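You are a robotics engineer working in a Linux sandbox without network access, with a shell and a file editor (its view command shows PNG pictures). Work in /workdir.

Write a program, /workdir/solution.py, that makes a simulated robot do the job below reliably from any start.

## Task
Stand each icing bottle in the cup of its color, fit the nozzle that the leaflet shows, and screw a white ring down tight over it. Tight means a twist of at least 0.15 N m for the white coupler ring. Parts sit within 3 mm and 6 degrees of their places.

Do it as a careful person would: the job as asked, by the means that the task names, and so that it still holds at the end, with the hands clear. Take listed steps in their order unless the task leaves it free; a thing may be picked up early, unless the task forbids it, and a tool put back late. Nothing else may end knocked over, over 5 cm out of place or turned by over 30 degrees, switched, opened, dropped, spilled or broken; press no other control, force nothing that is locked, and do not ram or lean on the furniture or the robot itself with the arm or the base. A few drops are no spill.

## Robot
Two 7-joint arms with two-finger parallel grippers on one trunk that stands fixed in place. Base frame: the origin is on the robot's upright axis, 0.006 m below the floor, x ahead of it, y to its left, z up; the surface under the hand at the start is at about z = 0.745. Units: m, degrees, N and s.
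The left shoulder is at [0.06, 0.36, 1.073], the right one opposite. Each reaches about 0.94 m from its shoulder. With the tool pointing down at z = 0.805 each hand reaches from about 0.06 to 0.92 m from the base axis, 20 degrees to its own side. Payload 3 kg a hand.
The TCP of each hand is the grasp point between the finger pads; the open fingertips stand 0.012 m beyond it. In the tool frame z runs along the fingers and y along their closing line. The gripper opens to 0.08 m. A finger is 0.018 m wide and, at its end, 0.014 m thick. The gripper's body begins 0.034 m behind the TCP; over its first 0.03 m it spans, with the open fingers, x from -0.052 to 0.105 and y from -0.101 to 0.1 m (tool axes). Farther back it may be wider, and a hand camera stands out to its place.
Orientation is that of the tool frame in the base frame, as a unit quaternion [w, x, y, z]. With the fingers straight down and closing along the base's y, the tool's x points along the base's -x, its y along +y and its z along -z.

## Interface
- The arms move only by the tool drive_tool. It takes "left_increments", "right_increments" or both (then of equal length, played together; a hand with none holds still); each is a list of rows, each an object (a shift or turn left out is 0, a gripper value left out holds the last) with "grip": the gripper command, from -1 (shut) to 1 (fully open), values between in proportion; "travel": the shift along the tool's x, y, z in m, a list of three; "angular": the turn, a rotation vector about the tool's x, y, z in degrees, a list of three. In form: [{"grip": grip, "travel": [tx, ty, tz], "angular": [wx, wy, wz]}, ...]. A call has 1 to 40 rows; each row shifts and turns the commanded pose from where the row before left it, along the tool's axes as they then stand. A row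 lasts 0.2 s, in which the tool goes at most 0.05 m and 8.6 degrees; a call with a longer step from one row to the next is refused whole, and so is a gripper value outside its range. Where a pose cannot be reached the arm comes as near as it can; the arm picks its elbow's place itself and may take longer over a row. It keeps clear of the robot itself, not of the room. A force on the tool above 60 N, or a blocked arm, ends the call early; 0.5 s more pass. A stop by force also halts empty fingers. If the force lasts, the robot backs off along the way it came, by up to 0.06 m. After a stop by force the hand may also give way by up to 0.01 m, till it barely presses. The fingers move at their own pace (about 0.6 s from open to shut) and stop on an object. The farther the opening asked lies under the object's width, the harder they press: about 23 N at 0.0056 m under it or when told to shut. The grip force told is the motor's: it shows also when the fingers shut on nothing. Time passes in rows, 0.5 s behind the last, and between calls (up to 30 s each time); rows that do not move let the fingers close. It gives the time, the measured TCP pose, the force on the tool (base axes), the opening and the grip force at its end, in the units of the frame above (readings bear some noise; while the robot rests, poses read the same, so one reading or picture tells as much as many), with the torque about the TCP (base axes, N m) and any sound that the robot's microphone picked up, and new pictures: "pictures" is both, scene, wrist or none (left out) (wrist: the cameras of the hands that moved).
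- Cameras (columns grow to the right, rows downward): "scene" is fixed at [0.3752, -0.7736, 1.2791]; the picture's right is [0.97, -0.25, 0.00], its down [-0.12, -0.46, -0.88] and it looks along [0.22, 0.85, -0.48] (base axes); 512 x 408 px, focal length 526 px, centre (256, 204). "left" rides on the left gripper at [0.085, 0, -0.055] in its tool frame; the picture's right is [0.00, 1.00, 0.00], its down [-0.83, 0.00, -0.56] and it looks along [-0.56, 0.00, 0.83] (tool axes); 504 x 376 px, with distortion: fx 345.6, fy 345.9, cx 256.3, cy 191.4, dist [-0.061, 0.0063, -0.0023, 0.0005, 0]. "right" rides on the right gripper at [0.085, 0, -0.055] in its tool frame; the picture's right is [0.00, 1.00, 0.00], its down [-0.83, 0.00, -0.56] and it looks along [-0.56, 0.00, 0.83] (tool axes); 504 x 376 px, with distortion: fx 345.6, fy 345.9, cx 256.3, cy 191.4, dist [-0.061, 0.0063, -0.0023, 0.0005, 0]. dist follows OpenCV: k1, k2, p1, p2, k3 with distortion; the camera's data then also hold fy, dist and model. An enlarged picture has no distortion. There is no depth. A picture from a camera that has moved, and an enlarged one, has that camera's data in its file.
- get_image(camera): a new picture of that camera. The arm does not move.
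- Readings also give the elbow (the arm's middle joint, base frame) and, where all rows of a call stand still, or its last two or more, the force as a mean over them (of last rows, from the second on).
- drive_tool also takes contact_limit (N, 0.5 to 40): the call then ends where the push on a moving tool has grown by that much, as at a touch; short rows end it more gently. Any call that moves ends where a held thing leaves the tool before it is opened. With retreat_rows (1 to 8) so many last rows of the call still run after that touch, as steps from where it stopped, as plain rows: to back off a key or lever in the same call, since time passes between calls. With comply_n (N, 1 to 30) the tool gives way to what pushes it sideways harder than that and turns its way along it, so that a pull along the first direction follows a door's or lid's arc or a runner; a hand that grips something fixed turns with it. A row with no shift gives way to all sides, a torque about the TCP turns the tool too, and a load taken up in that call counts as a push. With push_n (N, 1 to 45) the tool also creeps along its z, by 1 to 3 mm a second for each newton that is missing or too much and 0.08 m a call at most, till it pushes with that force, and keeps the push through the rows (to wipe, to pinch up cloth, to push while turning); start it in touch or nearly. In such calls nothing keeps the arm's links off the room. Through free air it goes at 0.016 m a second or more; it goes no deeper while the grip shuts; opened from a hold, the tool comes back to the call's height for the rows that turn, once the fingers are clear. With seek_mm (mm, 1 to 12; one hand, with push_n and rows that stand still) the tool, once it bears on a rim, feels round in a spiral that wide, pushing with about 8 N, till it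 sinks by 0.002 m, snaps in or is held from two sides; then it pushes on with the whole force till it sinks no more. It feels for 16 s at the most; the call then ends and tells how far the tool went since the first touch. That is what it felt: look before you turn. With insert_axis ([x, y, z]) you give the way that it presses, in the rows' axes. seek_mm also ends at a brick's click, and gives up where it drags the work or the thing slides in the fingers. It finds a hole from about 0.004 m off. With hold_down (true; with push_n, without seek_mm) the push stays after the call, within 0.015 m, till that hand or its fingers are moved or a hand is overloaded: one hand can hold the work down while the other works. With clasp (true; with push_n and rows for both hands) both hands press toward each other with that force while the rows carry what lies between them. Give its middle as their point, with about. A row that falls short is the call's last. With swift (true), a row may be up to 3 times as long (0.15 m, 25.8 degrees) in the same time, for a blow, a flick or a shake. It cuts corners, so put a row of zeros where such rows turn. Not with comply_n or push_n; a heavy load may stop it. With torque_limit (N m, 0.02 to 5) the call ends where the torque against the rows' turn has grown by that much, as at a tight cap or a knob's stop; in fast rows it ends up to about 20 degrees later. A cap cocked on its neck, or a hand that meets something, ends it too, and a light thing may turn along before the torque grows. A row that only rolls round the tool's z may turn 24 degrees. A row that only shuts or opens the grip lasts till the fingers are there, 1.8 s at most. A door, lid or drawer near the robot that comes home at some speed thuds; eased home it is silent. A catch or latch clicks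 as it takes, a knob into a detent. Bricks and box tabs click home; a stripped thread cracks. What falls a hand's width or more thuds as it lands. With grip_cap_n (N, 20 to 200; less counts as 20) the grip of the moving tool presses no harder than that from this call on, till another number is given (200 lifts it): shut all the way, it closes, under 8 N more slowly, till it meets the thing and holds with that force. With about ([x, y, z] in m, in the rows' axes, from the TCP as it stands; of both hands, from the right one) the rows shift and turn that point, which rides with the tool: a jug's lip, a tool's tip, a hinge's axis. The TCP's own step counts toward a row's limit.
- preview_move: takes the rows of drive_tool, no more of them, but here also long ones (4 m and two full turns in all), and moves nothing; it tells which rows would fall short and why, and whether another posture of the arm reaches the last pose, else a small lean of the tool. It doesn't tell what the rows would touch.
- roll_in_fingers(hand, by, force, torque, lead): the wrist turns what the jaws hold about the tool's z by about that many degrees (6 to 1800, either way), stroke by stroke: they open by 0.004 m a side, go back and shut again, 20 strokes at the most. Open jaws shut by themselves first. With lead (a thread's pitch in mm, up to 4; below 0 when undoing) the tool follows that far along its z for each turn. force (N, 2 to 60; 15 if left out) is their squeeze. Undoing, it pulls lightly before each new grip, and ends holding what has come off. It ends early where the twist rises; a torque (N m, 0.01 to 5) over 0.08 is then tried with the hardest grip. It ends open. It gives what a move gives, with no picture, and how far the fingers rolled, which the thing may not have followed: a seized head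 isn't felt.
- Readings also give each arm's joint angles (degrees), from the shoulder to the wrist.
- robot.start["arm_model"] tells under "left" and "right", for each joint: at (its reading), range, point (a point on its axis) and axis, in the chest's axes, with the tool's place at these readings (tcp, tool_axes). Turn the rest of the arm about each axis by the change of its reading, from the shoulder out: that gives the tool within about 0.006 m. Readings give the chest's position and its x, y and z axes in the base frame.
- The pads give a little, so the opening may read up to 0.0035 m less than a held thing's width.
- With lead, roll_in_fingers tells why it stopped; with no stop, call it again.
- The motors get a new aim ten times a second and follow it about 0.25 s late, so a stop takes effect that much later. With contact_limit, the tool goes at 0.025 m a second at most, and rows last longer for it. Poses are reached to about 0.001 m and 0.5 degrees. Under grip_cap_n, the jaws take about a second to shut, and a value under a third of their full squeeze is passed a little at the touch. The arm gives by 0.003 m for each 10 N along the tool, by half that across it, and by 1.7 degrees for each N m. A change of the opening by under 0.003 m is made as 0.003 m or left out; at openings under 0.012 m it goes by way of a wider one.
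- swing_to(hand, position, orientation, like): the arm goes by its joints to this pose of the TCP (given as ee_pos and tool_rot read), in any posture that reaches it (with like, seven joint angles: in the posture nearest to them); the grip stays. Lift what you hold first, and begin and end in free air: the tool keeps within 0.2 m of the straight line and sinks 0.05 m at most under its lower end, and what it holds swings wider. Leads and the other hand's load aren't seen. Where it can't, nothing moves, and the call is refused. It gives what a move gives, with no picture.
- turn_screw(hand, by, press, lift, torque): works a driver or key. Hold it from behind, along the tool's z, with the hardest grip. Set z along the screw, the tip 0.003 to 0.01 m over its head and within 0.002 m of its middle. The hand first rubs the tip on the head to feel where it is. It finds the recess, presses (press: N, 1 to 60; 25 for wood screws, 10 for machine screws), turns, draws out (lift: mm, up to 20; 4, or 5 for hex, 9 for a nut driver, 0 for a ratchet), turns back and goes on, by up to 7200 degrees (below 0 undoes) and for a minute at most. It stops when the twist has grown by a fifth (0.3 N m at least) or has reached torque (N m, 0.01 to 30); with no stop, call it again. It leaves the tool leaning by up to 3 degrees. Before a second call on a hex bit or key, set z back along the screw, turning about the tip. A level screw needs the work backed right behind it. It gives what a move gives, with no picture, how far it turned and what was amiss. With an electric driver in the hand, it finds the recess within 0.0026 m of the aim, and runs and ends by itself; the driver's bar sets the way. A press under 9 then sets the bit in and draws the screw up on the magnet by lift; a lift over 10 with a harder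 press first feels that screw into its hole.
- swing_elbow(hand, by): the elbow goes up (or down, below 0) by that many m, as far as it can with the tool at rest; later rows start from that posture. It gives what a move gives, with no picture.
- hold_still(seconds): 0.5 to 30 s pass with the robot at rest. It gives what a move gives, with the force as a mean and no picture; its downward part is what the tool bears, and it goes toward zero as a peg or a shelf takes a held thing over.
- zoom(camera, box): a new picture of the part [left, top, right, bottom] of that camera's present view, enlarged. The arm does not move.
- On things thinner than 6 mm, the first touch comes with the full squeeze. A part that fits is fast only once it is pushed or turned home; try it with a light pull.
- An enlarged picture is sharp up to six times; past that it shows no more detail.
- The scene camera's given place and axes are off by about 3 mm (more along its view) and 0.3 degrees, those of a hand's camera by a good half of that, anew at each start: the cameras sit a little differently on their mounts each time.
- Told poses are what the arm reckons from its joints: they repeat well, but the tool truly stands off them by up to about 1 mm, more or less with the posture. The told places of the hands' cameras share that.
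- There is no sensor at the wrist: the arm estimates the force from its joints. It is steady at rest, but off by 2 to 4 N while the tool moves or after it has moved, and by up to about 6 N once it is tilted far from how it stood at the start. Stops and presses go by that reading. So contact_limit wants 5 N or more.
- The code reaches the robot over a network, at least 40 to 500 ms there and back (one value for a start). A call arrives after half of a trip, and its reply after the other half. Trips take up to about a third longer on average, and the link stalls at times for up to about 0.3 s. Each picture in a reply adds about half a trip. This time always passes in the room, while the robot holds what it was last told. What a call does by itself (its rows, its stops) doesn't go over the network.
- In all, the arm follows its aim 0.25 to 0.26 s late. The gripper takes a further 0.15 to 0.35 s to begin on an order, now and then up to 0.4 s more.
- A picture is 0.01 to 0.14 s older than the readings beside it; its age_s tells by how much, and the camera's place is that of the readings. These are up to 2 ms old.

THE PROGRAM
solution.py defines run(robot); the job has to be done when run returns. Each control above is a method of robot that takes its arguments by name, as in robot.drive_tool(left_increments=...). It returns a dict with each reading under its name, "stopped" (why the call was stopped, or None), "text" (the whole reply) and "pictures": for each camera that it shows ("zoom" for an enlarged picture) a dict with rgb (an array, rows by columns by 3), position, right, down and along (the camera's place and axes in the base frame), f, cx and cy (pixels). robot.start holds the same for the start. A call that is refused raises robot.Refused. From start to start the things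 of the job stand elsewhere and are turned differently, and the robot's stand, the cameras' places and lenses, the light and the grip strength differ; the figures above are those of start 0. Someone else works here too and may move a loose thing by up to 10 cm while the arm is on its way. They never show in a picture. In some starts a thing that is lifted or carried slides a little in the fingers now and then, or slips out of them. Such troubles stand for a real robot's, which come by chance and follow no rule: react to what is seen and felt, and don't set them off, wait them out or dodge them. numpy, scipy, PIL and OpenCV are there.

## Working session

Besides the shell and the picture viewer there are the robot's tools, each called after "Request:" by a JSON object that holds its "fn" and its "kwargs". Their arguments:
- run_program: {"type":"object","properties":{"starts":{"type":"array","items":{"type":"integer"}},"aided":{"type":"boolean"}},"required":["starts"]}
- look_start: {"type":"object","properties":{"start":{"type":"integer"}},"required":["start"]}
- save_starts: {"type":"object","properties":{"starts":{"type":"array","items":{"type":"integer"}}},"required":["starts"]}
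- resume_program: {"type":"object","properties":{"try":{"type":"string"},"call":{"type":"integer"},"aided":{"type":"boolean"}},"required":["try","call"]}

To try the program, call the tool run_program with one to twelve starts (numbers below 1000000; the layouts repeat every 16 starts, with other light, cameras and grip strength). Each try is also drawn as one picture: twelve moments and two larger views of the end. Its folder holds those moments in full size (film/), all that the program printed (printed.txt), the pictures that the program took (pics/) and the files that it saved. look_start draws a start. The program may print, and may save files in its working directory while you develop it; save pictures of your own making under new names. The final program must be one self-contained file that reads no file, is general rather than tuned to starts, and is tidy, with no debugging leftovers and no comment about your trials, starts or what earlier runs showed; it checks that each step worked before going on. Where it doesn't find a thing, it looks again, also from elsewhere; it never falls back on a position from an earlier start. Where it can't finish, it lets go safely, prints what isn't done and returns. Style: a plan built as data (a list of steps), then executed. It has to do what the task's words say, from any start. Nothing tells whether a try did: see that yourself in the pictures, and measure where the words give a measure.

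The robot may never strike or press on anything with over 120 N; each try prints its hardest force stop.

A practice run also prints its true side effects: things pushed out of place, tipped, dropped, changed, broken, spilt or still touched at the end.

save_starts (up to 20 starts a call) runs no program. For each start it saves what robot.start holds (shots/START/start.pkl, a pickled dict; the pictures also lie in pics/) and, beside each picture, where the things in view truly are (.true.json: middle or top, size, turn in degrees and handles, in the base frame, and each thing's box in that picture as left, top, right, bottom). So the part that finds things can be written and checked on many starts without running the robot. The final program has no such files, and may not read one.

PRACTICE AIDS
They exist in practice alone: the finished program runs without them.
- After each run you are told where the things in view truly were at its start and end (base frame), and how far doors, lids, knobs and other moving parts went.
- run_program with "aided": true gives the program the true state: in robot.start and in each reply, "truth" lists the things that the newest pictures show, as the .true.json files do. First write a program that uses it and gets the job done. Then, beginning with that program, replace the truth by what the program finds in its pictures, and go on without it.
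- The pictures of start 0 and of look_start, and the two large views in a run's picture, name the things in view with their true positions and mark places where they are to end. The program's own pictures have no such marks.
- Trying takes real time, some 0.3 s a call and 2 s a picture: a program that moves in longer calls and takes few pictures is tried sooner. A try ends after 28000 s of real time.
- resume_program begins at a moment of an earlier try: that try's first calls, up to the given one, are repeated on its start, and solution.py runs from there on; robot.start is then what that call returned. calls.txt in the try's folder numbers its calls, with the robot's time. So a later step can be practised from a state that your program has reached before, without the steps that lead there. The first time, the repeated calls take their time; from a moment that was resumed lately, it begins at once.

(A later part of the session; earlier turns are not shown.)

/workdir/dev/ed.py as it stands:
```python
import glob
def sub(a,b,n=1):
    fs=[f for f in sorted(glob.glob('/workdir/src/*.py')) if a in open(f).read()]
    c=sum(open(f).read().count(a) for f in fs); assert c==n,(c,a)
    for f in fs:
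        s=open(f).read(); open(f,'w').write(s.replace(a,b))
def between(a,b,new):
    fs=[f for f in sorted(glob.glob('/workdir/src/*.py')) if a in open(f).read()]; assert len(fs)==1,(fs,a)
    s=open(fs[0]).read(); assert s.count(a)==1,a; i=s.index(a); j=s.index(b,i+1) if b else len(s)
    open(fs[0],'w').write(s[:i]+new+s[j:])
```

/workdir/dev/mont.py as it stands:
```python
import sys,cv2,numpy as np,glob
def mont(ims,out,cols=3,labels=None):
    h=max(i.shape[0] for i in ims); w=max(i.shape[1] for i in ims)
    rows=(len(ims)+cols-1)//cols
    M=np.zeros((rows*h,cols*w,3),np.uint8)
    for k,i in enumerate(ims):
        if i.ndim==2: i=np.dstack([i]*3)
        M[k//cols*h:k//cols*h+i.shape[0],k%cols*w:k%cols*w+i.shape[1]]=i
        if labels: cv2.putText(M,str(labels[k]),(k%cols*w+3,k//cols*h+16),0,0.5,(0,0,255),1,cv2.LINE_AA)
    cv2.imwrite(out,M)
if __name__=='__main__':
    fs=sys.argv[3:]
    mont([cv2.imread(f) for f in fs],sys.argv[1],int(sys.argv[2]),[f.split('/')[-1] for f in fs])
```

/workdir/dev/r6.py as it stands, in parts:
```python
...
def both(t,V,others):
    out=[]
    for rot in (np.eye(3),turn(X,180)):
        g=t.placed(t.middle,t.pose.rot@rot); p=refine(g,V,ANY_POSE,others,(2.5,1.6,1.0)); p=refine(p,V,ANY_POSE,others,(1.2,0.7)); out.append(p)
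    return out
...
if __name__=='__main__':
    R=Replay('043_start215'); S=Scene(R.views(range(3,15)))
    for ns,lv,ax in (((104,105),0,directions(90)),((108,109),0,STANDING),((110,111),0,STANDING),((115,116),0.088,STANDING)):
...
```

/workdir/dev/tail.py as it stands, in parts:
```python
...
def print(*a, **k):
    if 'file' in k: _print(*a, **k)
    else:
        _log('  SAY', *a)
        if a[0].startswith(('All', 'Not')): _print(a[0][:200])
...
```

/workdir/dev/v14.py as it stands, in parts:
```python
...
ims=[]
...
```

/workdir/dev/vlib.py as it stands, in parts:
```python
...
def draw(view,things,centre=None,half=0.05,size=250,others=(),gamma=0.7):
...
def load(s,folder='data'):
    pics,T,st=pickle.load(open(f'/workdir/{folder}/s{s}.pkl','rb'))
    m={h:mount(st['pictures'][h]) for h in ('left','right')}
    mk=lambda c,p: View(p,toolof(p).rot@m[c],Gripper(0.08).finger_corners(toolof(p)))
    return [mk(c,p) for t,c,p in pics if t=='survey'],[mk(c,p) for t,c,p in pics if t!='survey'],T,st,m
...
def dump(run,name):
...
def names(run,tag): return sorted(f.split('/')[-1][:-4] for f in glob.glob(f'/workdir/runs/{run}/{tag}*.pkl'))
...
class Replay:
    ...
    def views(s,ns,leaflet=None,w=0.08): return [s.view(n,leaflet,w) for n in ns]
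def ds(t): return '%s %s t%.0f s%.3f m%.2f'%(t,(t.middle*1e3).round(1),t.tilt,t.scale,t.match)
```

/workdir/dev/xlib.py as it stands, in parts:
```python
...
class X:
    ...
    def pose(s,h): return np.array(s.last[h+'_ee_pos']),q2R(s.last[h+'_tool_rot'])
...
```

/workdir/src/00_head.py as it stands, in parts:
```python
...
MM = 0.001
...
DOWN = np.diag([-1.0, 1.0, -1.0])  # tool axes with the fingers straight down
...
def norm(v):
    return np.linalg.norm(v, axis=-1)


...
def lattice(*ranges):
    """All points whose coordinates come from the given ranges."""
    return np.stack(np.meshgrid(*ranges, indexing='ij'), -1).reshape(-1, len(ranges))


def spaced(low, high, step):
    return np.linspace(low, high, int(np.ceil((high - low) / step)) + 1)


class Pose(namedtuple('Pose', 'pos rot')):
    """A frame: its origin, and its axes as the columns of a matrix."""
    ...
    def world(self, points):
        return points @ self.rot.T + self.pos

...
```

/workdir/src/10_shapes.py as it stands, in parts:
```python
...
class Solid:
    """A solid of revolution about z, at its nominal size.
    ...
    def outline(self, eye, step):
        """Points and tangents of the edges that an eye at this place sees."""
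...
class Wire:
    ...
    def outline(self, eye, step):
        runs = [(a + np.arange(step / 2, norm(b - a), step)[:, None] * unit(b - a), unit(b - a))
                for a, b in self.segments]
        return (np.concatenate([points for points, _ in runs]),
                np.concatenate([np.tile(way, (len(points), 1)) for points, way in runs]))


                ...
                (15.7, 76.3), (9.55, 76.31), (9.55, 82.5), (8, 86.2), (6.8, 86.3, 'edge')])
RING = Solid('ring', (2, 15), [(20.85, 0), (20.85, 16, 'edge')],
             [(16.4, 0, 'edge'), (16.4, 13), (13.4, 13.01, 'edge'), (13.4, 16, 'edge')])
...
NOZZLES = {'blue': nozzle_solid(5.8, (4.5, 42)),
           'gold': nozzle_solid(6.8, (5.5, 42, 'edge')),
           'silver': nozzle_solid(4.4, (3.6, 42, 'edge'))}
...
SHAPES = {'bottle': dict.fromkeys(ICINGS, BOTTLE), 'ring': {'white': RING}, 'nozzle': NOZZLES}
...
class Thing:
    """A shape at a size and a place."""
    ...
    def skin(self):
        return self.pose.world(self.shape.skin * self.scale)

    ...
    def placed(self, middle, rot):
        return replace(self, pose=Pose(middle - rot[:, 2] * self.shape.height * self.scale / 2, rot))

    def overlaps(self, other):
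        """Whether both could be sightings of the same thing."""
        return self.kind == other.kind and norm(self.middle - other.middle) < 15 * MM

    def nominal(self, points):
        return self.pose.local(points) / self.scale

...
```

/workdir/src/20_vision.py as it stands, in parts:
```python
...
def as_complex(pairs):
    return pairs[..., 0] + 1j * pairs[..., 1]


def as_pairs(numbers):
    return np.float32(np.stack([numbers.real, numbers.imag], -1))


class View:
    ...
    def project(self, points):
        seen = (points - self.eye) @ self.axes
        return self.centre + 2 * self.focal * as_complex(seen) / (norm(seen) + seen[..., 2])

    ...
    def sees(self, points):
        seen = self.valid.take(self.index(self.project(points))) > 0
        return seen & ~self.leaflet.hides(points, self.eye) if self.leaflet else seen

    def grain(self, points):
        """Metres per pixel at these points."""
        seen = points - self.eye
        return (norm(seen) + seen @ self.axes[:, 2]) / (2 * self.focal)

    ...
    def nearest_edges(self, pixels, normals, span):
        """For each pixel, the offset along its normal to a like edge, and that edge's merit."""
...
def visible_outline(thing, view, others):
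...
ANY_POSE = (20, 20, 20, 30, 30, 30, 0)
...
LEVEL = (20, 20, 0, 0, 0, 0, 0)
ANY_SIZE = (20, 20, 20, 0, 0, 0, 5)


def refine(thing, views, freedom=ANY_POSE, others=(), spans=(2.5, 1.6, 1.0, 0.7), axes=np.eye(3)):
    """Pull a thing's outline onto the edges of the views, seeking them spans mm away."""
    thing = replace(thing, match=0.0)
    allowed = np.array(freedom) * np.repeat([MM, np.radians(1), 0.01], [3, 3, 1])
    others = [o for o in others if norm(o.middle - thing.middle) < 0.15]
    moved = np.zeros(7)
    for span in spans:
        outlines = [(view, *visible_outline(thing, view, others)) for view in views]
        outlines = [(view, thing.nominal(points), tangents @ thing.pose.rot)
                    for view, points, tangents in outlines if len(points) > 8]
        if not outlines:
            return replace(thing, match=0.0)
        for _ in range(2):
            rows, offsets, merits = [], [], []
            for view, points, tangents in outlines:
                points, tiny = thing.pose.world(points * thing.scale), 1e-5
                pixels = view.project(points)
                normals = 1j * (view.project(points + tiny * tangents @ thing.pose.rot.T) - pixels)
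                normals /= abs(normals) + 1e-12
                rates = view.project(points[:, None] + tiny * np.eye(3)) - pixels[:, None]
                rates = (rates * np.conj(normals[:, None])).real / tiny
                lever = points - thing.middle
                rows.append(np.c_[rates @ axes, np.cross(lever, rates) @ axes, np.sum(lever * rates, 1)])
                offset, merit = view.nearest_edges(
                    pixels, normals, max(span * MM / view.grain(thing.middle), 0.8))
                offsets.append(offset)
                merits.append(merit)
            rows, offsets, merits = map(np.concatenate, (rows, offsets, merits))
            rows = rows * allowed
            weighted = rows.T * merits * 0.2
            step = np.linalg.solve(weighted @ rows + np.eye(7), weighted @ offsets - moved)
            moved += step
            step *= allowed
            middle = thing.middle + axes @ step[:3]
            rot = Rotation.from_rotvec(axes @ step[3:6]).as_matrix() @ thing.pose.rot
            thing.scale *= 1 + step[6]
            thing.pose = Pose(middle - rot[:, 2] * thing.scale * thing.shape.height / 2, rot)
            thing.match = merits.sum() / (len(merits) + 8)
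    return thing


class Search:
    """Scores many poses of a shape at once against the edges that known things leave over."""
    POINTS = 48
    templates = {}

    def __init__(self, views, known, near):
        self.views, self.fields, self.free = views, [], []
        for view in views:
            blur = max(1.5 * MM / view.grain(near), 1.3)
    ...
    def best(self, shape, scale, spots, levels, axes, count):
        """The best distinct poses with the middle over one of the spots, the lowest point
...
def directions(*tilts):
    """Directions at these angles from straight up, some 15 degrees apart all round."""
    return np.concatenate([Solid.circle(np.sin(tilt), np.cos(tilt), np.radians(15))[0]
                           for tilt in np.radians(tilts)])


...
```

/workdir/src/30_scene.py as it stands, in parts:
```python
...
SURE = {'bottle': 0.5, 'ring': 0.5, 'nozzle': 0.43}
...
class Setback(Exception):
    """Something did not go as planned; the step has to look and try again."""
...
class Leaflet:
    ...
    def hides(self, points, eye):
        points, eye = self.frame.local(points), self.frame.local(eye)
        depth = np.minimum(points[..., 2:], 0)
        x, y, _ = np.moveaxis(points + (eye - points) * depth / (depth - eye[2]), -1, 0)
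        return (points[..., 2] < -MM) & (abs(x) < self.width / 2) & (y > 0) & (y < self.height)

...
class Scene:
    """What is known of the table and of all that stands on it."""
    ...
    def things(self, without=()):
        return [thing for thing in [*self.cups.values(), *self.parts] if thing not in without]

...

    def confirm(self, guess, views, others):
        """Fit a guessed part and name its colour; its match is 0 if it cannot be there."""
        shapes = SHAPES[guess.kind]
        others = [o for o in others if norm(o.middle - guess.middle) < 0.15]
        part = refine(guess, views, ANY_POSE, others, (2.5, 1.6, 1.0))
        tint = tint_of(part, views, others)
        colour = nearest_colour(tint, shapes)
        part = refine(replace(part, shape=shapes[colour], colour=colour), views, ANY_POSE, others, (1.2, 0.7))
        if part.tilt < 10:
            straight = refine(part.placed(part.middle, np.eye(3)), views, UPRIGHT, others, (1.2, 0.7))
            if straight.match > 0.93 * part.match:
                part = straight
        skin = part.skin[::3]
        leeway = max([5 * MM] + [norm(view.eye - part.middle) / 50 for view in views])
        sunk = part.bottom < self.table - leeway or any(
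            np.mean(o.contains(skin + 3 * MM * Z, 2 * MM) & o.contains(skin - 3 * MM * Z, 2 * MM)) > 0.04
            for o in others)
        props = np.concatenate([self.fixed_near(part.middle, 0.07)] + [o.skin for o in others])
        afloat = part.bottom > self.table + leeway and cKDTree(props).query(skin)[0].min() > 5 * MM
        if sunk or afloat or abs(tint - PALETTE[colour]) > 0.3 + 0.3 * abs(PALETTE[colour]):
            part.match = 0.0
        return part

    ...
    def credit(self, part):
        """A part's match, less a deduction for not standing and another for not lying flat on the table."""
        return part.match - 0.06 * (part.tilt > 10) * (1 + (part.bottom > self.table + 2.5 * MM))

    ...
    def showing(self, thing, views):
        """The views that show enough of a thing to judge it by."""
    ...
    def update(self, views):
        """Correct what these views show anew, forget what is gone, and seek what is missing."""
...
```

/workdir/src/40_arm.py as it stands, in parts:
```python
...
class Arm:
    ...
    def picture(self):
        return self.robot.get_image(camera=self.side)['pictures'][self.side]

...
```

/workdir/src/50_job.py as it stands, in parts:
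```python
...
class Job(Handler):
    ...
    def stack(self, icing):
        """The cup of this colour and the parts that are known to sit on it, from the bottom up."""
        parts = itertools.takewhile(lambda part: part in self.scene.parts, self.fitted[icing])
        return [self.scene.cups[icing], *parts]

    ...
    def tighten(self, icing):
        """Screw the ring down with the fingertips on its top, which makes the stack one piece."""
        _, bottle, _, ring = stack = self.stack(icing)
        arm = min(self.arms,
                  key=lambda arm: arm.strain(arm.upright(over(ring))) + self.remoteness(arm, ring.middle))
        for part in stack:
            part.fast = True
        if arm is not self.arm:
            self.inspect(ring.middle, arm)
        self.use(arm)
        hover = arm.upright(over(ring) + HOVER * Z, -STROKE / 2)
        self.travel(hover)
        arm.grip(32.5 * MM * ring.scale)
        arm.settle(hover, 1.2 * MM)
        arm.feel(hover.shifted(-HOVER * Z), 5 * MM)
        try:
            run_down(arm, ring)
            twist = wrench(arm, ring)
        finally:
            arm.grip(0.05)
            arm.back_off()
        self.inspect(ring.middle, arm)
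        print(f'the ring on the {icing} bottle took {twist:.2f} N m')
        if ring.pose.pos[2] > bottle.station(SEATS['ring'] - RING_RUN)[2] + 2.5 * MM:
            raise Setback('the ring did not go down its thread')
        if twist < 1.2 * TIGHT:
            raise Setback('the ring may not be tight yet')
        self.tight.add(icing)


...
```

View /workdir/dev/v.png

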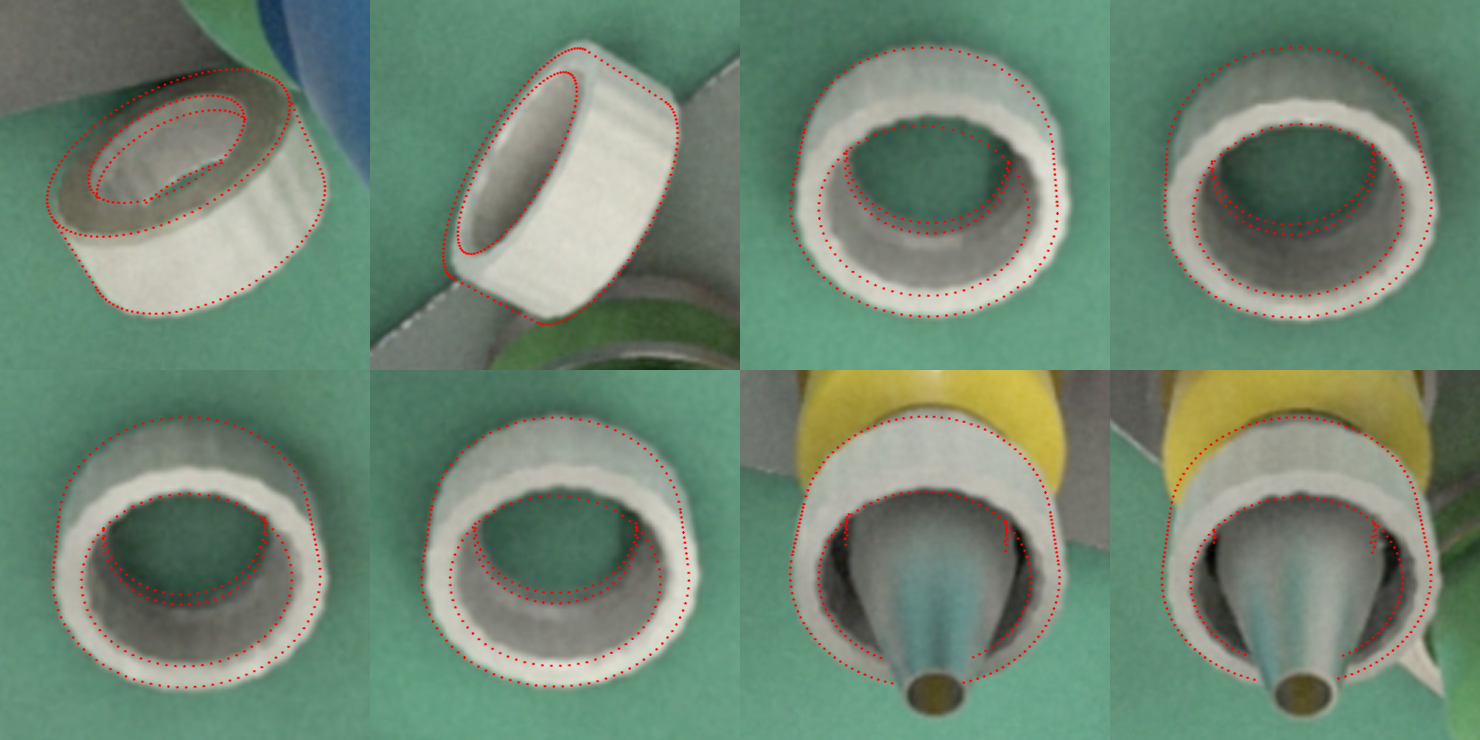

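```bash
cd /workdir/dev; nproc; cp ../src/20_vision.py vision_043.py; python - <<'E'
from ed import *
sub("RING = Solid('ring', (2, 15), [(20.85, 0), (20.85, 16, 'edge')],","RING = Solid('ring', (2, 15), [(20.85, 0, 'edge'), (20.85, 16, 'edge')],")
sub("""ANY_SIZE = (20, 20, 20, 0, 0, 0, 5)
""","""ANY_SIZE = (20, 20, 20, 0, 0, 0, 5)
JITTER = 0.5 * MM  # about how far each view is off, beside the others
""")
between('def refine(thing, views','class Search:','''def refine(thing, views, freedom=ANY_POSE, others=(), spans=(2.5, 1.6, 1.0, 0.7), axes=np.eye(3)):
    """Pull a thing's outline onto the edges of the views, seeking them spans mm away.
    The unknowns are its shift, turn and size, and for each view a small drift of the picture."""
    thing = replace(thing, match=0.0)
    allowed = np.append(np.array(freedom) * np.repeat([MM, np.radians(1), 0.01], [3, 3, 1]),
                        np.repeat([JITTER / view.grain(thing.middle) for view in views], 2))
    others = [o for o in others if norm(o.middle - thing.middle) < 0.15]
    moved = np.zeros(len(allowed))
    for span in spans:
        outlines = [(i, *visible_outline(thing, view, others)) for i, view in enumerate(views)]
        outlines = [(i, thing.nominal(points), tangents @ thing.pose.rot)
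                    for i, points, tangents in outlines if len(points) > 8]
        if not outlines:
            return replace(thing, match=0.0)
        for _ in range(2):
            rows, offsets, merits = [], [], []
            drifts = as_complex((moved * allowed)[7:].reshape(-1, 2))
            for i, points, tangents in outlines:
                view, points, tiny = views[i], thing.pose.world(points * thing.scale), 1e-5
                pixels = view.project(points)
                normals = 1j * (view.project(points + tiny * tangents @ thing.pose.rot.T) - pixels)
                normals /= abs(normals) + 1e-12
                rates = view.project(points[:, None] + tiny * np.eye(3)) - pixels[:, None]
                rates = (rates * np.conj(normals[:, None])).real / tiny
                lever = points - thing.middle
                rows.append(np.c_[rates @ axes, np.cross(lever, rates) @ axes, np.sum(lever * rates, 1),
                                  np.kron(np.eye(len(views))[i], as_pairs(normals))])
                offset, merit = view.nearest_edges(
                    pixels + drifts[i], normals, max(span * MM / view.grain(thing.middle), 0.8))
                offsets.append(offset)
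                merits.append(merit)
            rows, offsets, merits = map(np.concatenate, (rows, offsets, merits))
            rows = rows * allowed
            weighted = rows.T * merits * 0.2
            step = np.linalg.solve(weighted @ rows + np.eye(len(moved)), weighted @ offsets - moved)
            moved += step
            step *= allowed
            middle = thing.middle + axes @ step[:3]
            rot = Rotation.from_rotvec(axes @ step[3:6]).as_matrix() @ thing.pose.rot
            thing.scale *= 1 + step[6]
            thing.pose = Pose(middle - rot[:, 2] * thing.scale * thing.shape.height / 2, rot)
            thing.match = merits.sum() / (len(merits) + 8)
    return thing


''')
E
cat > r9.py <<'E'
import vlib
from vlib import *
from multiprocessing import Pool
JS=(0,0.3*MM,0.5*MM,1*MM)
def one(run):
    o=[]
    for n in names(run,'upd')[::2]:
        V,S,d=dump(run,n)
        for t in S.parts:
            W=S.showing(t,V)
            if len(W)>1 and np.mean([norm(v.eye-t.middle) for v in W])<0.3:
                r=[]
                for j in JS:
                    vlib.JITTER=j; r.append(S.confirm(t,W,S.things([t])))
                if max(p.match for p in r)>0.42: o.append((t.kind,t.bottom-S.table>0.03,[p.match for p in r],[(p.middle-t.middle)*1e3 for p in r],run,n))
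    return o
if __name__=='__main__':
    runs=[r.split('/')[-1] for r in sorted(glob.glob('/workdir/runs/03[124]*'))]
    with Pool(2) as p: o=sum(p.map(one,runs),[])
    pickle.dump(o,open('r9.pkl','wb'))
    for k in SHAPES:
        for hi in (False,True):
            s=[x for x in o if x[0]==k and x[1]==hi]
            if s:
                print(k,hi,len(s))
                for i,j in enumerate(JS): print('   ',j,np.percentile([x[2][i] for x in s],[1,5,25,50,95]).round(2),'dxy',np.percentile([norm(x[3][i][:2]) for x in s],[50,90]).round(2),'dz',np.percentile([abs(x[3][i][2]) for x in s],[50,90]).round(2))
E
time OMP_NUM_THREADS=1 OPENBLAS_NUM_THREADS=1 python r9.py
```

```text
2
bottle False 475
    0 [0.59 0.66 0.73 0.76 0.83] dxy [0.69 1.49] dz [0.46 1.51]
    0.0003 [0.66 0.71 0.76 0.79 0.84] dxy [0.64 1.38] dz [0.43 1.5 ]
    0.0005 [0.67 0.72 0.77 0.79 0.84] dxy [0.65 1.39] dz [0.47 1.54]
    0.001 [0.68 0.72 0.77 0.79 0.85] dxy [0.69 1.44] dz [0.64 1.74]
ring False 153
    0 [0.58 0.67 0.71 0.73 0.77] dxy [0.71 1.42] dz [0.35 1.58]
    0.0003 [0.7  0.72 0.74 0.75 0.78] dxy [0.73 1.47] dz [0.37 1.53]
    0.0005 [0.7  0.72 0.74 0.75 0.78] dxy [0.74 1.48] dz [0.5  1.41]
    0.001 [0.7  0.72 0.74 0.76 0.78] dxy [0.79 1.58] dz [0.61 1.56]
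ring True 152
    0 [0.65 0.69 0.72 0.74 0.78] dxy [0.65 1.2 ] dz [0.39 1.32]
    0.0003 [0.7  0.72 0.75 0.76 0.79] dxy [0.65 1.23] dz [0.39 1.03]
    0.0005 [0.71 0.72 0.75 0.77 0.8 ] dxy [0.67 1.31] dz [0.48 1.09]
    0.001 [0.71 0.72 0.75 0.77 0.8 ] dxy [0.79 1.54] dz [0.82 1.67]
nozzle False 170
    0 [0.47 0.53 0.63 0.67 0.76] dxy [0.6  1.73] dz [0.56 2.62]
    0.0003 [0.45 0.54 0.66 0.69 0.78] dxy [0.6  1.67] dz [0.62 2.35]
    0.0005 [0.45 0.54 0.67 0.7  0.78] dxy [0.59 1.66] dz [0.74 2.2 ]
    0.001 [0.46 0.54 0.68 0.71 0.78] dxy [0.69 1.75] dz [1.03 2.87]
nozzle True 286
    0 [0.48 0.54 0.61 0.67 0.78] dxy [0.71 1.66] dz [0.4  1.63]
    0.0003 [0.47 0.55 0.63 0.7  0.8 ] dxy [0.67 1.51] dz [0.36 1.5 ]
    0.0005 [0.47 0.55 0.63 0.7  0.8 ] dxy [0.69 1.55] dz [0.44 1.65]
    0.001 [0.48 0.56 0.63 0.7  0.81] dxy [0.76 1.59] dz [0.82 2.14]
real	2m14.358s
user	4m20.198s
sys	0m1.166s
```

```bash
cd /workdir/dev; cat > r10.py <<'E'
import vlib
from r6 import *
R=Replay('043_start215'); print(R.m); views=R.views(range(3,15)); S=Scene([views[:6],views[6:]]); print(S.table,S.scale); sc=S.scale; tb=S.table
for j in (0,0.3*MM,0.5*MM,1*MM):
  vlib.JITTER=j; out=[]
  for ns,lv,ax in (((104,105),0,directions(90)),((108,109),0,directions(180)),((110,111),0,directions(180)),((115,116),0.088,directions(180))):
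    V=R.views(ns,w=0.07); c=V[0].eye+V[0].axes[:,2]*0.19; sp=c[:2]+lattice(*[spaced(-.04,.04,.002)]*2)
    g=Search(V,[],c).best(RING,sc,sp,[tb+lv],ax,1)[0]
    oth=[Thing(NOZZLES['silver'],sc,Pose(np.array([*g.middle[:2],tb+0.0871]),np.eye(3)))] if lv else []
    out.append(' / '.join('%.2f(%.1f)'%(q.match,(q.bottom-tb)*1e3) for q in both(g,V,oth)))
  print(j,out,V[0].side)
E
python r10.py
```

```text
{'left': array([ 0.0012, -0.0018, -0.0031]), 'right': array([ 0.0002, -0.0015, -0.0003])}
0.7352543434394473 1.0756450227196632
0 ['0.43(0.1) / 0.48(-0.1)', '0.49(-1.3) / 0.40(-1.2)', '0.51(-0.8) / 0.40(-0.9)', '0.46(87.4) / 0.43(86.8)'] left
0.0003 ['0.54(-0.7) / 0.59(-0.6)', '0.72(-0.3) / 0.42(-1.0)', '0.73(-0.6) / 0.52(-0.0)', '0.61(88.8) / 0.54(88.1)'] left
0.0005 ['0.54(-1.1) / 0.60(-0.3)', '0.74(-0.2) / 0.45(-0.5)', '0.74(-0.4) / 0.54(0.2)', '0.63(89.4) / 0.53(88.1)'] left
0.001 ['0.44(-0.2) / 0.60(-0.0)', '0.75(0.2) / 0.47(-0.0)', '0.75(0.2) / 0.55(1.0)', '0.62(90.4) / 0.52(88.4)'] left
```

```bash
cd /workdir/dev; python - <<'E'
from ed import *
sub("JITTER = 0.5 * MM","JITTER = 0.4 * MM")
E
sed -i "s/S=Scene(R.views(range(3,15)))/S=Scene([R.views(range(3,9)),R.views(range(9,15))])/" r6.py; export OMP_NUM_THREADS=1 OPENBLAS_NUM_THREADS=1; time python r6.py
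```

```text
(104, 105) [(' ring [634.7  37.5 757. ] t91 s1.076 m0.54', array([-0.9, -0.4, -0. ])), (' ring [635.5  37.6 757.3] t90 s1.076 m0.60', array([0.9, 0.4, 0. ]))]
(108, 109) [(' ring [585.2  22.8 745.1] t5 s1.076 m0.44', array([ 0.1, -0. ,  1. ])), (' ring [585.2  22.6 744. ] t179 s1.076 m0.74', array([ 0., -0., -1.]))]
(110, 111) [(' ring [585.1  22.9 744.1] t0 s1.076 m0.53', array([-0.,  0.,  1.])), (' ring [585.1  22.8 743.8] t179 s1.076 m0.73', array([ 0., -0., -1.]))]
(115, 116) [(' ring [681.8 106.3 832.9] t1 s1.076 m0.58', array([ 0., -0.,  1.])), (' ring [681.6 106.3 833. ] t179 s1.076 m0.64', array([ 0., -0., -1.]))]
close low 184 [0.23 0.25 0.27 0.28 0.29 0.34]
    [0.23 0.72 0.22 0.   0.  ] 034_start159 upd100
    [0.23 0.72 0.22 0.   0.  ] 032_start159 upd088
    [ 0.25  0.73  0.22 -0.    0.  ] 032_start151 upd021
far low 162 [0.19 0.21 0.23 0.27 0.28 0.31]
    [0.19 0.72 0.46 0.   0.  ] 032_start145 upd073
    [0.21 0.65 0.43 0.   0.  ] 032_start145 upd128
    [ 0.21  0.67  0.43 -0.    0.  ] 032_start145 upd146
close high 302 [0.06 0.08 0.1  0.15 0.19 0.25]
    [0.06 0.62 0.18 0.08 0.  ] 034_start166 upd114
    [0.07 0.63 0.18 0.08 0.  ] 034_start159 upd115
    [0.07 0.67 0.18 0.07 0.  ] 031_start142 upd077
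far high 3 [0.14 0.14 0.15 0.15 0.16 0.22]
    [0.14 0.63 0.26 0.07 0.  ] 032_start145 upd143
    [0.16 0.65 0.24 0.07 0.  ] 032_start145 upd146
    [0.23 0.7  0.25 0.07 0.  ] 032_start145 upd128
real	1m9.182s
user	2m5.375s
sys	0m0.909s
```

```bash
cd /workdir/dev; python - <<'E'
from ed import *
sub('''    def confirm(self, guess, views, others):
        """Fit a guessed part and name its colour; its match is 0 if it cannot be there."""
''','''    def confirm(self, guess, views, others):
        """The best fit of a guessed part.  A ring looks much the same either way up, so both are tried."""
        guesses = [guess] + [guess.placed(guess.middle, guess.pose.rot @ DOWN)] * (guess.shape is RING)
        return max((self.fit(guess, views, others) for guess in guesses), key=lambda part: part.match)

    def fit(self, guess, views, others):
        """Fit a guessed part and name its colour; its match is 0 if it cannot be there."""
''')
sub('''        _, bottle, _, ring = stack = self.stack(icing)
''','''        _, bottle, nozzle, ring = self.stack(icing)
''')
sub('''        for part in stack:
            part.fast = True
''','''        bottle.fast = nozzle.fast = ring.fast = True
''')
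sub('''            raise Setback('the ring did not go down its thread')''','''            bottle.fast = nozzle.fast = ring.fast = ring.seated = False
            self.fitted[icing].remove(ring)
            raise Setback('the ring did not go down its thread')''')
E
cat > r11.py <<'E'
import vlib
from vlib import *
from multiprocessing import Pool
def one(run):
    o=[]; N=names(run,'upd')
    for n in N[3::9]:
        V,S,d=dump(run,n); real=list(S.parts)
        gone=[t for t in real if sum(v.sees(t.skin[::10]).mean()>0 for v in V)==0]
        for j in (0,0.4*MM):
            vlib.JITTER=j; S.parts=[replace(t) for t in real if t not in gone]; S.lost=[]; old=list(S.parts)
            for c in S.cups.values(): c.seated=c.fast=True
            S.update(V)
            for t in [p for p in S.parts if p not in old]+S.leads[:3]:
                if not any(t.overlaps(r) for r in real): o.append((j,t.kind,t.colour,S.credit(t),t.match,t.tilt,t.middle,run,n))
        o.append((-1,))
    return o
if __name__=='__main__':
    runs=[r.split('/')[-1] for r in sorted(glob.glob('/workdir/runs/03[124]*'))]
    with Pool(2) as p: o=sum(p.map(one,runs,1),[])
    pickle.dump(o,open('r11.pkl','wb')); print(sum(x[0]<0 for x in o),'dumps')
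    for k in SHAPES:
        for j in (0,0.4*MM):
            s=sorted([x for x in o if x[0]==j and x[1]==k],key=lambda x:-x[3]); print(k,j,len(s),[round(x[3],2) for x in s[:14]])
        for x in s[:5]: print('    ',x[2],'%.2f %.2f t%.0f'%x[3:6],*x[6:])
E
export OMP_NUM_THREADS=1 OPENBLAS_NUM_THREADS=1; time timeout 570 python r11.py
```

```text
real	9m30.011s
user	0m0.258s
sys	0m0.053s
```

```bash
cd /workdir/dev; pkill -f r11.py; export OMP_NUM_THREADS=1 OPENBLAS_NUM_THREADS=1; ls -d ../runs/03[124]* | wc -l; nohup python r11.py > r11.out 2>&1 & sleep 570; cat /workdir/dev/r11.out
```

```text
36
```

```bash
for i in $(seq 56); do pgrep -f r11.py >/dev/null || break; sleep 10; done; cat /workdir/dev/r11.out
```

```text
122 dumps
bottle 0 18 [np.float64(0.64), np.float64(0.63), np.float64(0.53), np.float64(0.52), np.float64(0.49), np.float64(0.49), np.float64(0.43), np.float64(0.43), np.float64(0.42), np.float64(0.4), np.float64(0.39), np.float64(0.39), np.float64(0.37), np.float64(0.36)]
bottle 0.0004 17 [np.float64(0.65), np.float64(0.64), np.float64(0.53), np.float64(0.52), np.float64(0.49), np.float64(0.45), np.float64(0.42), np.float64(0.42), np.float64(0.41), np.float64(0.39), np.float64(0.39), np.float64(0.37), np.float64(0.36), np.float64(0.35)]
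     pink 0.65 0.71 t134 [0.5472 0.1026 0.7752] 031_start104 upd023
     pink 0.64 0.76 t57 [0.6231 0.0509 0.7877] 034_start145 upd053
     green 0.53 0.59 t152 [ 0.8302 -0.1801  0.7758] 034_start169 upd056
     pink 0.52 0.58 t81 [ 0.7772 -0.1006  0.7697] 032_start150 upd025
     green 0.49 0.55 t120 [ 0.5673 -0.2089  0.7617] 032_start156 upd023
ring 0 147 [np.float64(0.77), np.float64(0.73), np.float64(0.7), np.float64(0.69), np.float64(0.68), np.float64(0.68), np.float64(0.67), np.float64(0.67), np.float64(0.67), np.float64(0.66), np.float64(0.66), np.float64(0.66), np.float64(0.65), np.float64(0.65)]
ring 0.0004 162 [np.float64(0.77), np.float64(0.73), np.float64(0.7), np.float64(0.69), np.float64(0.69), np.float64(0.68), np.float64(0.68), np.float64(0.67), np.float64(0.67), np.float64(0.66), np.float64(0.66), np.float64(0.66), np.float64(0.65), np.float64(0.64)]
     white 0.77 0.83 t96 [ 0.7448 -0.244   0.7549] 034_start169 upd056
     white 0.73 0.79 t76 [0.5444 0.2038 0.7585] 034_start165 upd056
     white 0.70 0.82 t91 [0.6203 0.092  0.8125] 032_start150 upd054
     white 0.69 0.81 t81 [ 0.7565 -0.325   0.7685] 034_start145 upd138
     white 0.69 0.75 t59 [ 0.7041 -0.1125  0.7578] 034_start145 upd053
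nozzle 0 68 [np.float64(0.57), np.float64(0.52), np.float64(0.51), np.float64(0.49), np.float64(0.48), np.float64(0.47), np.float64(0.47), np.float64(0.44), np.float64(0.44), np.float64(0.44), np.float64(0.44), np.float64(0.43), np.float64(0.43), np.float64(0.42)]
nozzle 0.0004 68 [np.float64(0.55), np.float64(0.51), np.float64(0.49), np.float64(0.47), np.float64(0.47), np.float64(0.47), np.float64(0.47), np.float64(0.46), np.float64(0.45), np.float64(0.44), np.float64(0.44), np.float64(0.44), np.float64(0.41), np.float64(0.4)]
     silver 0.55 0.61 t81 [ 0.7322 -0.2708  0.7532] 034_start169 upd056
     silver 0.51 0.57 t102 [0.6957 0.1026 0.7432] 034_start177 upd055
     silver 0.49 0.55 t143 [ 0.3236 -0.0697  0.7627] 031_start132 upd056
     silver 0.47 0.53 t78 [ 0.748  -0.1706  0.7537] 034_start177 upd083
     silver 0.47 0.59 t124 [ 0.8052 -0.0717  0.7619] 034_start171 upd023
```

```bash
cd /workdir/dev; cat > r12.py <<'E'
import vlib
from vlib import *
from multiprocessing import Pool
def one(a):
    run,n=a; o=[]
    V,S,d=dump(run,n); real=list(S.parts)
    gone=[t for t in real if sum(v.sees(t.skin[::10]).mean()>0 for v in V)==0]
    S.parts=[replace(t) for t in real if t not in gone]; S.lost=[]; old=list(S.parts)
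    for c in S.cups.values(): c.seated=c.fast=True
    S.update(V)
    for t in [p for p in S.parts if p not in old]:
        if not any(t.overlaps(r) for r in real):
            oth=S.things([t])
            o.append((ds(t),'cr%.2f'%S.credit(t),len(S.showing(t,V)),['%d/%d'%(len(visible_outline(t,v,oth)[0]),len(t.outline(v.eye,max(2.5*v.grain(t.middle),1.2*MM))[0])) for v in V],run,n))
    return o
if __name__=='__main__':
    o=pickle.load(open('r11.pkl','rb')); A=sorted({x[7:9] for x in o if x[0]>0 and x[3]>SURE[x[1]]}); print(len(A))
    with Pool(2) as p: o=sum(p.map(one,A,1),[])
    for x in sorted(o,key=lambda x:(x[2],x[1]),reverse=True)[:40]: print(*x)
    print(Counter(x[2] for x in o))
E
export OMP_NUM_THREADS=1 OPENBLAS_NUM_THREADS=1; time timeout 570 python r12.py
```

```text
64
pink bottle [623.1  50.9 787.7] t57 s1.002 m0.76 cr0.64 3 ['199/199', '211/211', '267/267'] 034_start145 upd053
white ring [501.8  77.2 763.3] t47 s0.963 m0.70 cr0.64 2 ['250/250', '252/252'] 031_start104 upd054
white ring [702.8 211.4 763.2] t66 s1.072 m0.64 cr0.52 2 ['102/126', '260/260'] 032_start151 upd080
silver nozzle [684.9 -12.4 743.8] t108 s1.072 m0.50 cr0.44 2 ['146/226', '126/158'] 032_start151 upd110
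silver nozzle [ 797.3 -128.7  756.7] t75 s1.072 m0.50 cr0.44 2 ['219/219', '226/226'] 034_start166 upd085
white ring [ 756.5 -325.   768.5] t81 s1.002 m0.81 cr0.69 1 ['138/173', '125/223'] 034_start145 upd138
white ring [641.4  98.1 751.2] t97 s1.072 m0.73 cr0.67 1 ['71/329', '185/194'] 032_start151 upd025
white ring [832.2  54.2 761.4] t89 s0.999 m0.72 cr0.66 1 ['238/269', '58/233'] 032_start147 upd023
white ring [622.2 -25.3 766.3] t76 s1.070 m0.72 cr0.66 1 ['112/260', '247/273'] 032_start159 upd057
white ring [600.   -5.7 755.9] t77 s1.007 m0.72 cr0.66 1 ['2/221', '232/232'] 032_start172 upd085
white ring [654.7  -4.7 763.3] t120 s1.070 m0.72 cr0.66 1 ['19/164', '111/132'] 034_start159 upd113
white ring [647.4 -18.2 763.5] t62 s1.000 m0.71 cr0.65 1 ['15/167', '173/191'] 031_start131 upd059
white ring [658.3  89.7 759.5] t58 s1.003 m0.70 cr0.64 1 ['2/96', '95/118'] 031_start106 upd081
white ring [ 643.  -474.6  750.9] t98 s1.023 m0.70 cr0.64 1 ['155/170', '147/271'] 032_start158 upd083
white ring [806.4 -70.1 759.9] t91 s0.999 m0.69 cr0.63 1 ['157/157', '23/272'] 032_start147 upd023
white ring [ 617.1 -429.5  768. ] t77 s1.005 m0.74 cr0.62 1 ['56/238', '212/225'] 032_start156 upd082
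white ring [ 753.9 -230.6  771.8] t151 s0.950 m0.73 cr0.61 1 ['121/121', '14/313'] 031_start128 upd023
white ring [669.7 135.3 769.4] t76 s1.029 m0.72 cr0.60 1 ['154/154', '8/232'] 031_start137 upd083
white ring [ 760.7 -246.5  773.9] t106 s0.948 m0.72 cr0.60 1 ['248/248', '185/273'] 034_start160 upd083
white ring [ 753.2 -225.3  772.1] t151 s0.950 m0.71 cr0.59 1 ['187/187', '3/312'] 031_start128 upd053
white ring [619.3  75.9 771.7] t86 s0.993 m0.71 cr0.59 1 ['237/237', '11/235'] 031_start139 upd083
white ring [522.1 -30.9 755.5] t77 s0.968 m0.65 cr0.59 1 ['15/186', '200/200'] 032_start146 upd059
white ring [ 540.8 -208.4  773.4] t120 s1.005 m0.71 cr0.59 1 ['179/179', '143/348'] 032_start156 upd023
white ring [ 796.7 -256.1  770.4] t91 s0.948 m0.71 cr0.59 1 ['266/266', '107/223'] 034_start160 upd083
white ring [516.1  45.  760.6] t44 s1.009 m0.71 cr0.59 1 ['168/168', '0/315'] 034_start165 upd023
white ring [531.2  38.3 757.4] t80 s1.009 m0.65 cr0.59 1 ['122/122', '12/215'] 034_start165 upd086
white ring [587.1 103.2 778.3] t76 s0.963 m0.70 cr0.58 1 ['18/241', '235/247'] 031_start104 upd084
white ring [662.6 177.1 751.8] t96 s1.029 m0.64 cr0.58 1 ['185/189', '29/207'] 031_start137 upd053
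white ring [ 576.1 -109.3  767.4] t78 s0.999 m0.64 cr0.58 1 ['221/221', '4/249'] 032_start147 upd054
white ring [584.7  13.7 767.4] t92 s1.070 m0.70 cr0.58 1 ['139/139', '10/231'] 032_start159 upd112
white ring [667.8 154.3 761.8] t78 s1.024 m0.69 cr0.57 1 ['273/273', '17/266'] 034_start169 upd026
white ring [ 933.2 -208.   759.6] t123 s1.024 m0.63 cr0.57 1 ['164/219', '141/240'] 034_start169 upd056
white ring [583.7 113.3 766.4] t76 s0.963 m0.62 cr0.56 1 ['38/235', '194/232'] 031_start104 upd084
white ring [517.9  45.7 759.2] t45 s1.010 m0.68 cr0.56 1 ['168/168', '0/313'] 031_start133 upd023
white ring [686.1 163.9 781.1] t84 s1.069 m0.67 cr0.55 1 ['176/176', '49/230'] 032_start150 upd112
white ring [623.3 -45.9 755. ] t86 s1.023 m0.61 cr0.55 1 ['177/177', '27/219'] 032_start158 upd056
white ring [639.9  96.7 763.1] t95 s1.069 m0.67 cr0.55 1 ['139/139', '11/237'] 034_start167 upd085
white ring [824.2 131.1 763.1] t56 s0.993 m0.60 cr0.54 1 ['68/126', '148/152'] 031_start139 upd054
white ring [670.6  80.7 757.8] t84 s1.003 m0.58 cr0.52 1 ['13/258', '269/269'] 031_start106 upd051
white ring [835.8 -58.7 762.3] t80 s1.071 m0.64 cr0.52 1 ['131/259', '117/152'] 031_start135 upd055
Counter({1: 45, 0: 27, 2: 4, 3: 1})
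real	2m53.416s
user	5m39.819s
sys	0m3.115s
```

```bash
cd /workdir/dev; cat > r13.py <<'E'
import vlib
from vlib import *
from multiprocessing import Pool
def one(a):
    run,n=a; o=[]
    V,S,d=dump(run,n); real=list(S.parts)
    gone=[t for t in real if sum(v.sees(t.skin[::10]).mean()>0 for v in V)==0]
    S.parts=[replace(t) for t in real if t not in gone]; S.lost=[]; old=list(S.parts)
    for c in S.cups.values(): c.seated=c.fast=True
    S.update(V)
    t=max([p for p in S.parts if p not in old and not any(p.overlaps(r) for r in real)],key=lambda p:p.match)
    return [draw(v,[t],t.middle,0.06,370) for v in V[:2]]
if __name__=='__main__':
    A=[('034_start145','upd053'),('031_start104','upd054'),('032_start172','upd085'),('034_start145','upd138'),('032_start151','upd080'),('034_start160','upd083')]
    with Pool(2) as p: ims=sum(p.map(one,A,1),[])
    cv2.imwrite('v.png',np.vstack([np.hstack(ims[i:i+4]) for i in (0,4,8)]))
E
export OMP_NUM_THREADS=1 OPENBLAS_NUM_THREADS=1; time timeout 570 python r13.py
```

```text
real	0m23.873s
user	0m39.982s
sys	0m0.545s
```

View /workdir/dev/v.png

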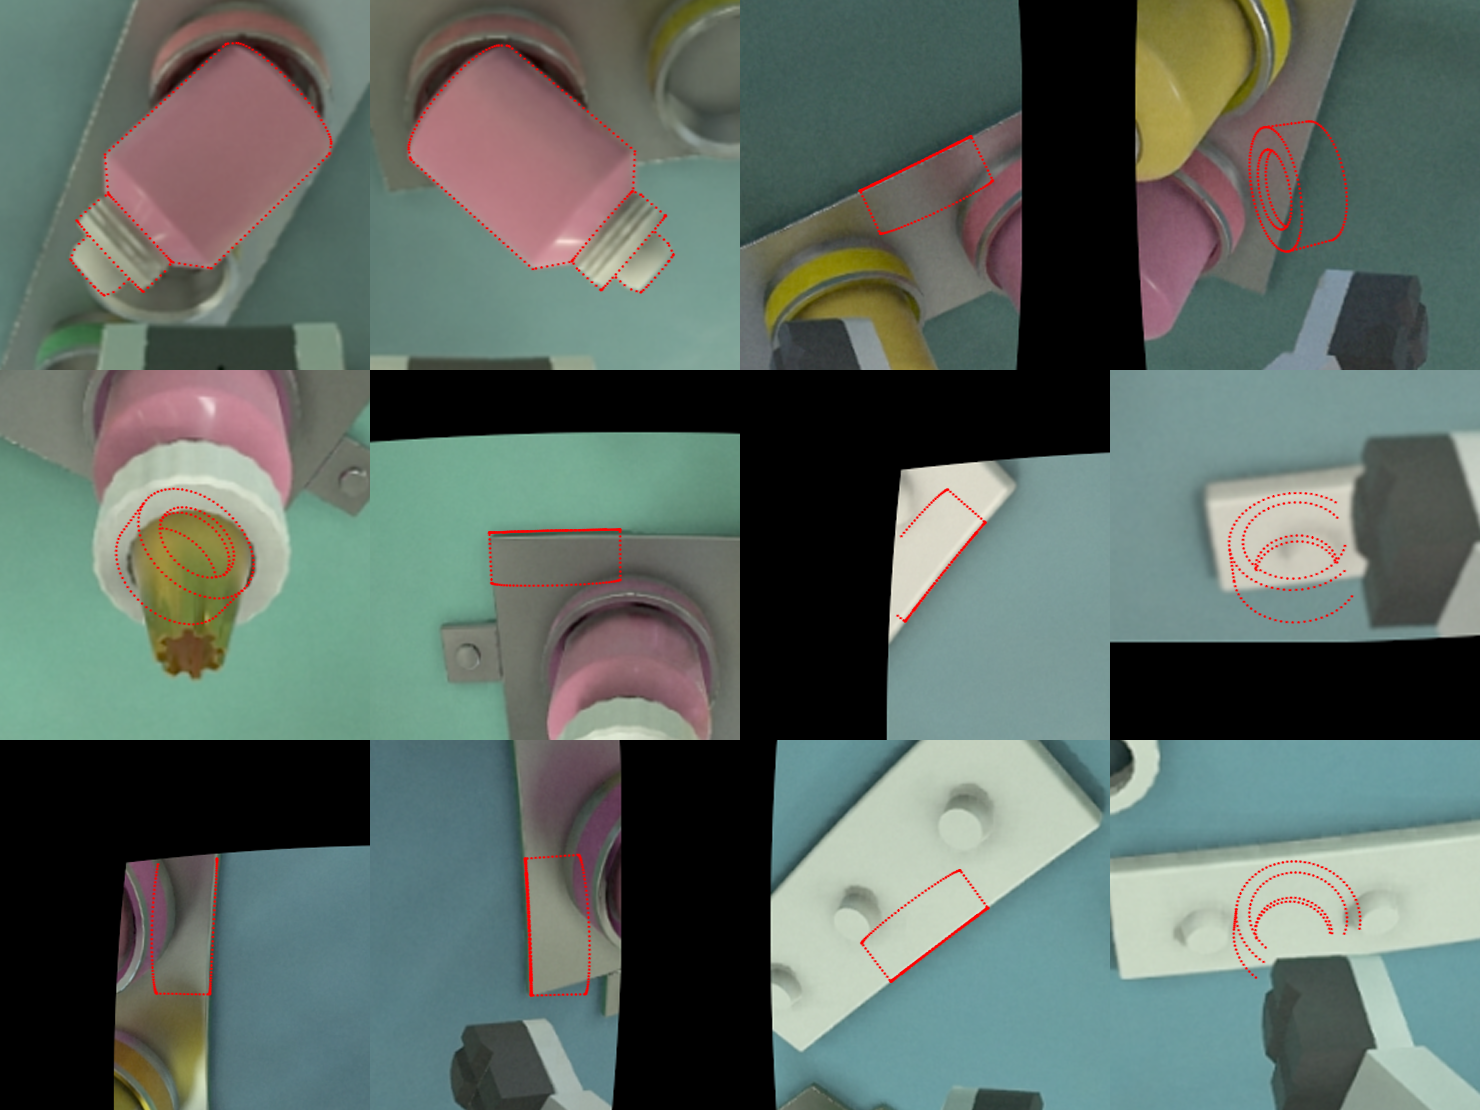

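```bash
cd /workdir/dev; python - <<'E'
from ed import *
between('def visible_outline(thing, view, others):','# Colours, as log','''def visible_outline(thing, view, others):
    """Points and tangents of the edges that a view shows of a thing, thinned out where they crowd."""
    grain = view.grain(thing.middle)
    step = max(2.5 * grain, 1.2 * MM)
    points, tangents = thing.outline(view.eye, step)
    seen = view.sees(points)
    for other in others:
        seen[seen] = ~other.hides(points[seen], view.eye)
    _, apart = np.unique(np.round(view.project(points[seen]) * grain / (0.8 * step)), return_index=True)
    return points[seen][apart], tangents[seen][apart]


''')
E
sed -i 's/JS=(0,0.3\*MM,0.5\*MM,1\*MM)/JS=(0.4*MM,)/' r9.py
export OMP_NUM_THREADS=1 OPENBLAS_NUM_THREADS=1; python r9.py; python r10.py | sed -n 4,5p; timeout 400 python r12.py | (head -12; tail -1)
```

```text
bottle False 370
    0.0004 [0.62 0.7  0.75 0.78 0.85] dxy [0.62 1.34] dz [0.44 1.33]
ring False 153
    0.0004 [0.71 0.73 0.75 0.75 0.79] dxy [0.73 1.44] dz [0.38 1.5 ]
ring True 152
    0.0004 [0.71 0.73 0.75 0.77 0.8 ] dxy [0.65 1.24] dz [0.4  0.91]
nozzle False 169
    0.0004 [0.48 0.56 0.67 0.69 0.79] dxy [0.58 1.69] dz [0.58 2.44]
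nozzle True 286
    0.0004 [0.46 0.53 0.62 0.69 0.81] dxy [0.65 1.55] dz [0.37 1.48]
0.0003 ['0.57(-0.5) / 0.60(-0.4)', '0.73(-0.3) / 0.44(-0.9)', '0.72(-0.5) / 0.52(-0.0)', '0.59(89.0) / 0.49(87.9)'] left
0.0005 ['0.57(-0.9) / 0.63(-0.3)', '0.75(-0.1) / 0.45(-0.6)', '0.73(-0.3) / 0.54(0.3)', '0.61(89.6) / 0.53(88.3)'] left
64
pink bottle [623.1  50.8 787.7] t57 s1.002 m0.77 cr0.65 3 ['168/198', '186/211', '220/268'] 034_start145 upd053
white ring [621.6 -25.6 766.8] t76 s1.070 m0.60 cr0.54 1 ['100/262', '102/273'] 032_start159 upd057
white ring [ 559.3 -135.9  762.4] t38 s0.973 m0.56 cr0.50 1 ['105/175', '0/291'] 032_start148 upd056
white ring [620.4  91.8 812.5] t89 s1.069 m0.70 cr0.58 0 ['87/312', '87/256'] 032_start150 upd054
white ring [ 745.  -244.   753.2] t96 s1.024 m0.63 cr0.57 0 ['74/272', '153/281'] 034_start169 upd056
pink bottle [572.4  90.7 801.1] t176 s0.963 m0.66 cr0.54 0 ['114/280', '119/271'] 031_start104 upd023
pink bottle [ 776.9 -100.8  770. ] t81 s1.069 m0.59 cr0.53 0 ['52/275', '42/193'] 032_start150 upd025
white ring [625.4  70.6 793. ] t91 s1.069 m0.65 cr0.53 0 ['79/162', '89/268'] 032_start150 upd084
silver nozzle [ 732.1 -268.6  755.2] t80 s1.024 m0.59 cr0.53 0 ['45/146', '88/146'] 034_start169 upd056
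white ring [309.1 -29.4 761.5] t147 s0.976 m0.64 cr0.52 0 ['74/326', '43/121'] 031_start141 upd051
white ring [ 624.7 -404.5  763.4] t80 s1.005 m0.64 cr0.52 0 ['163/224', '118/233'] 032_start156 upd082
```

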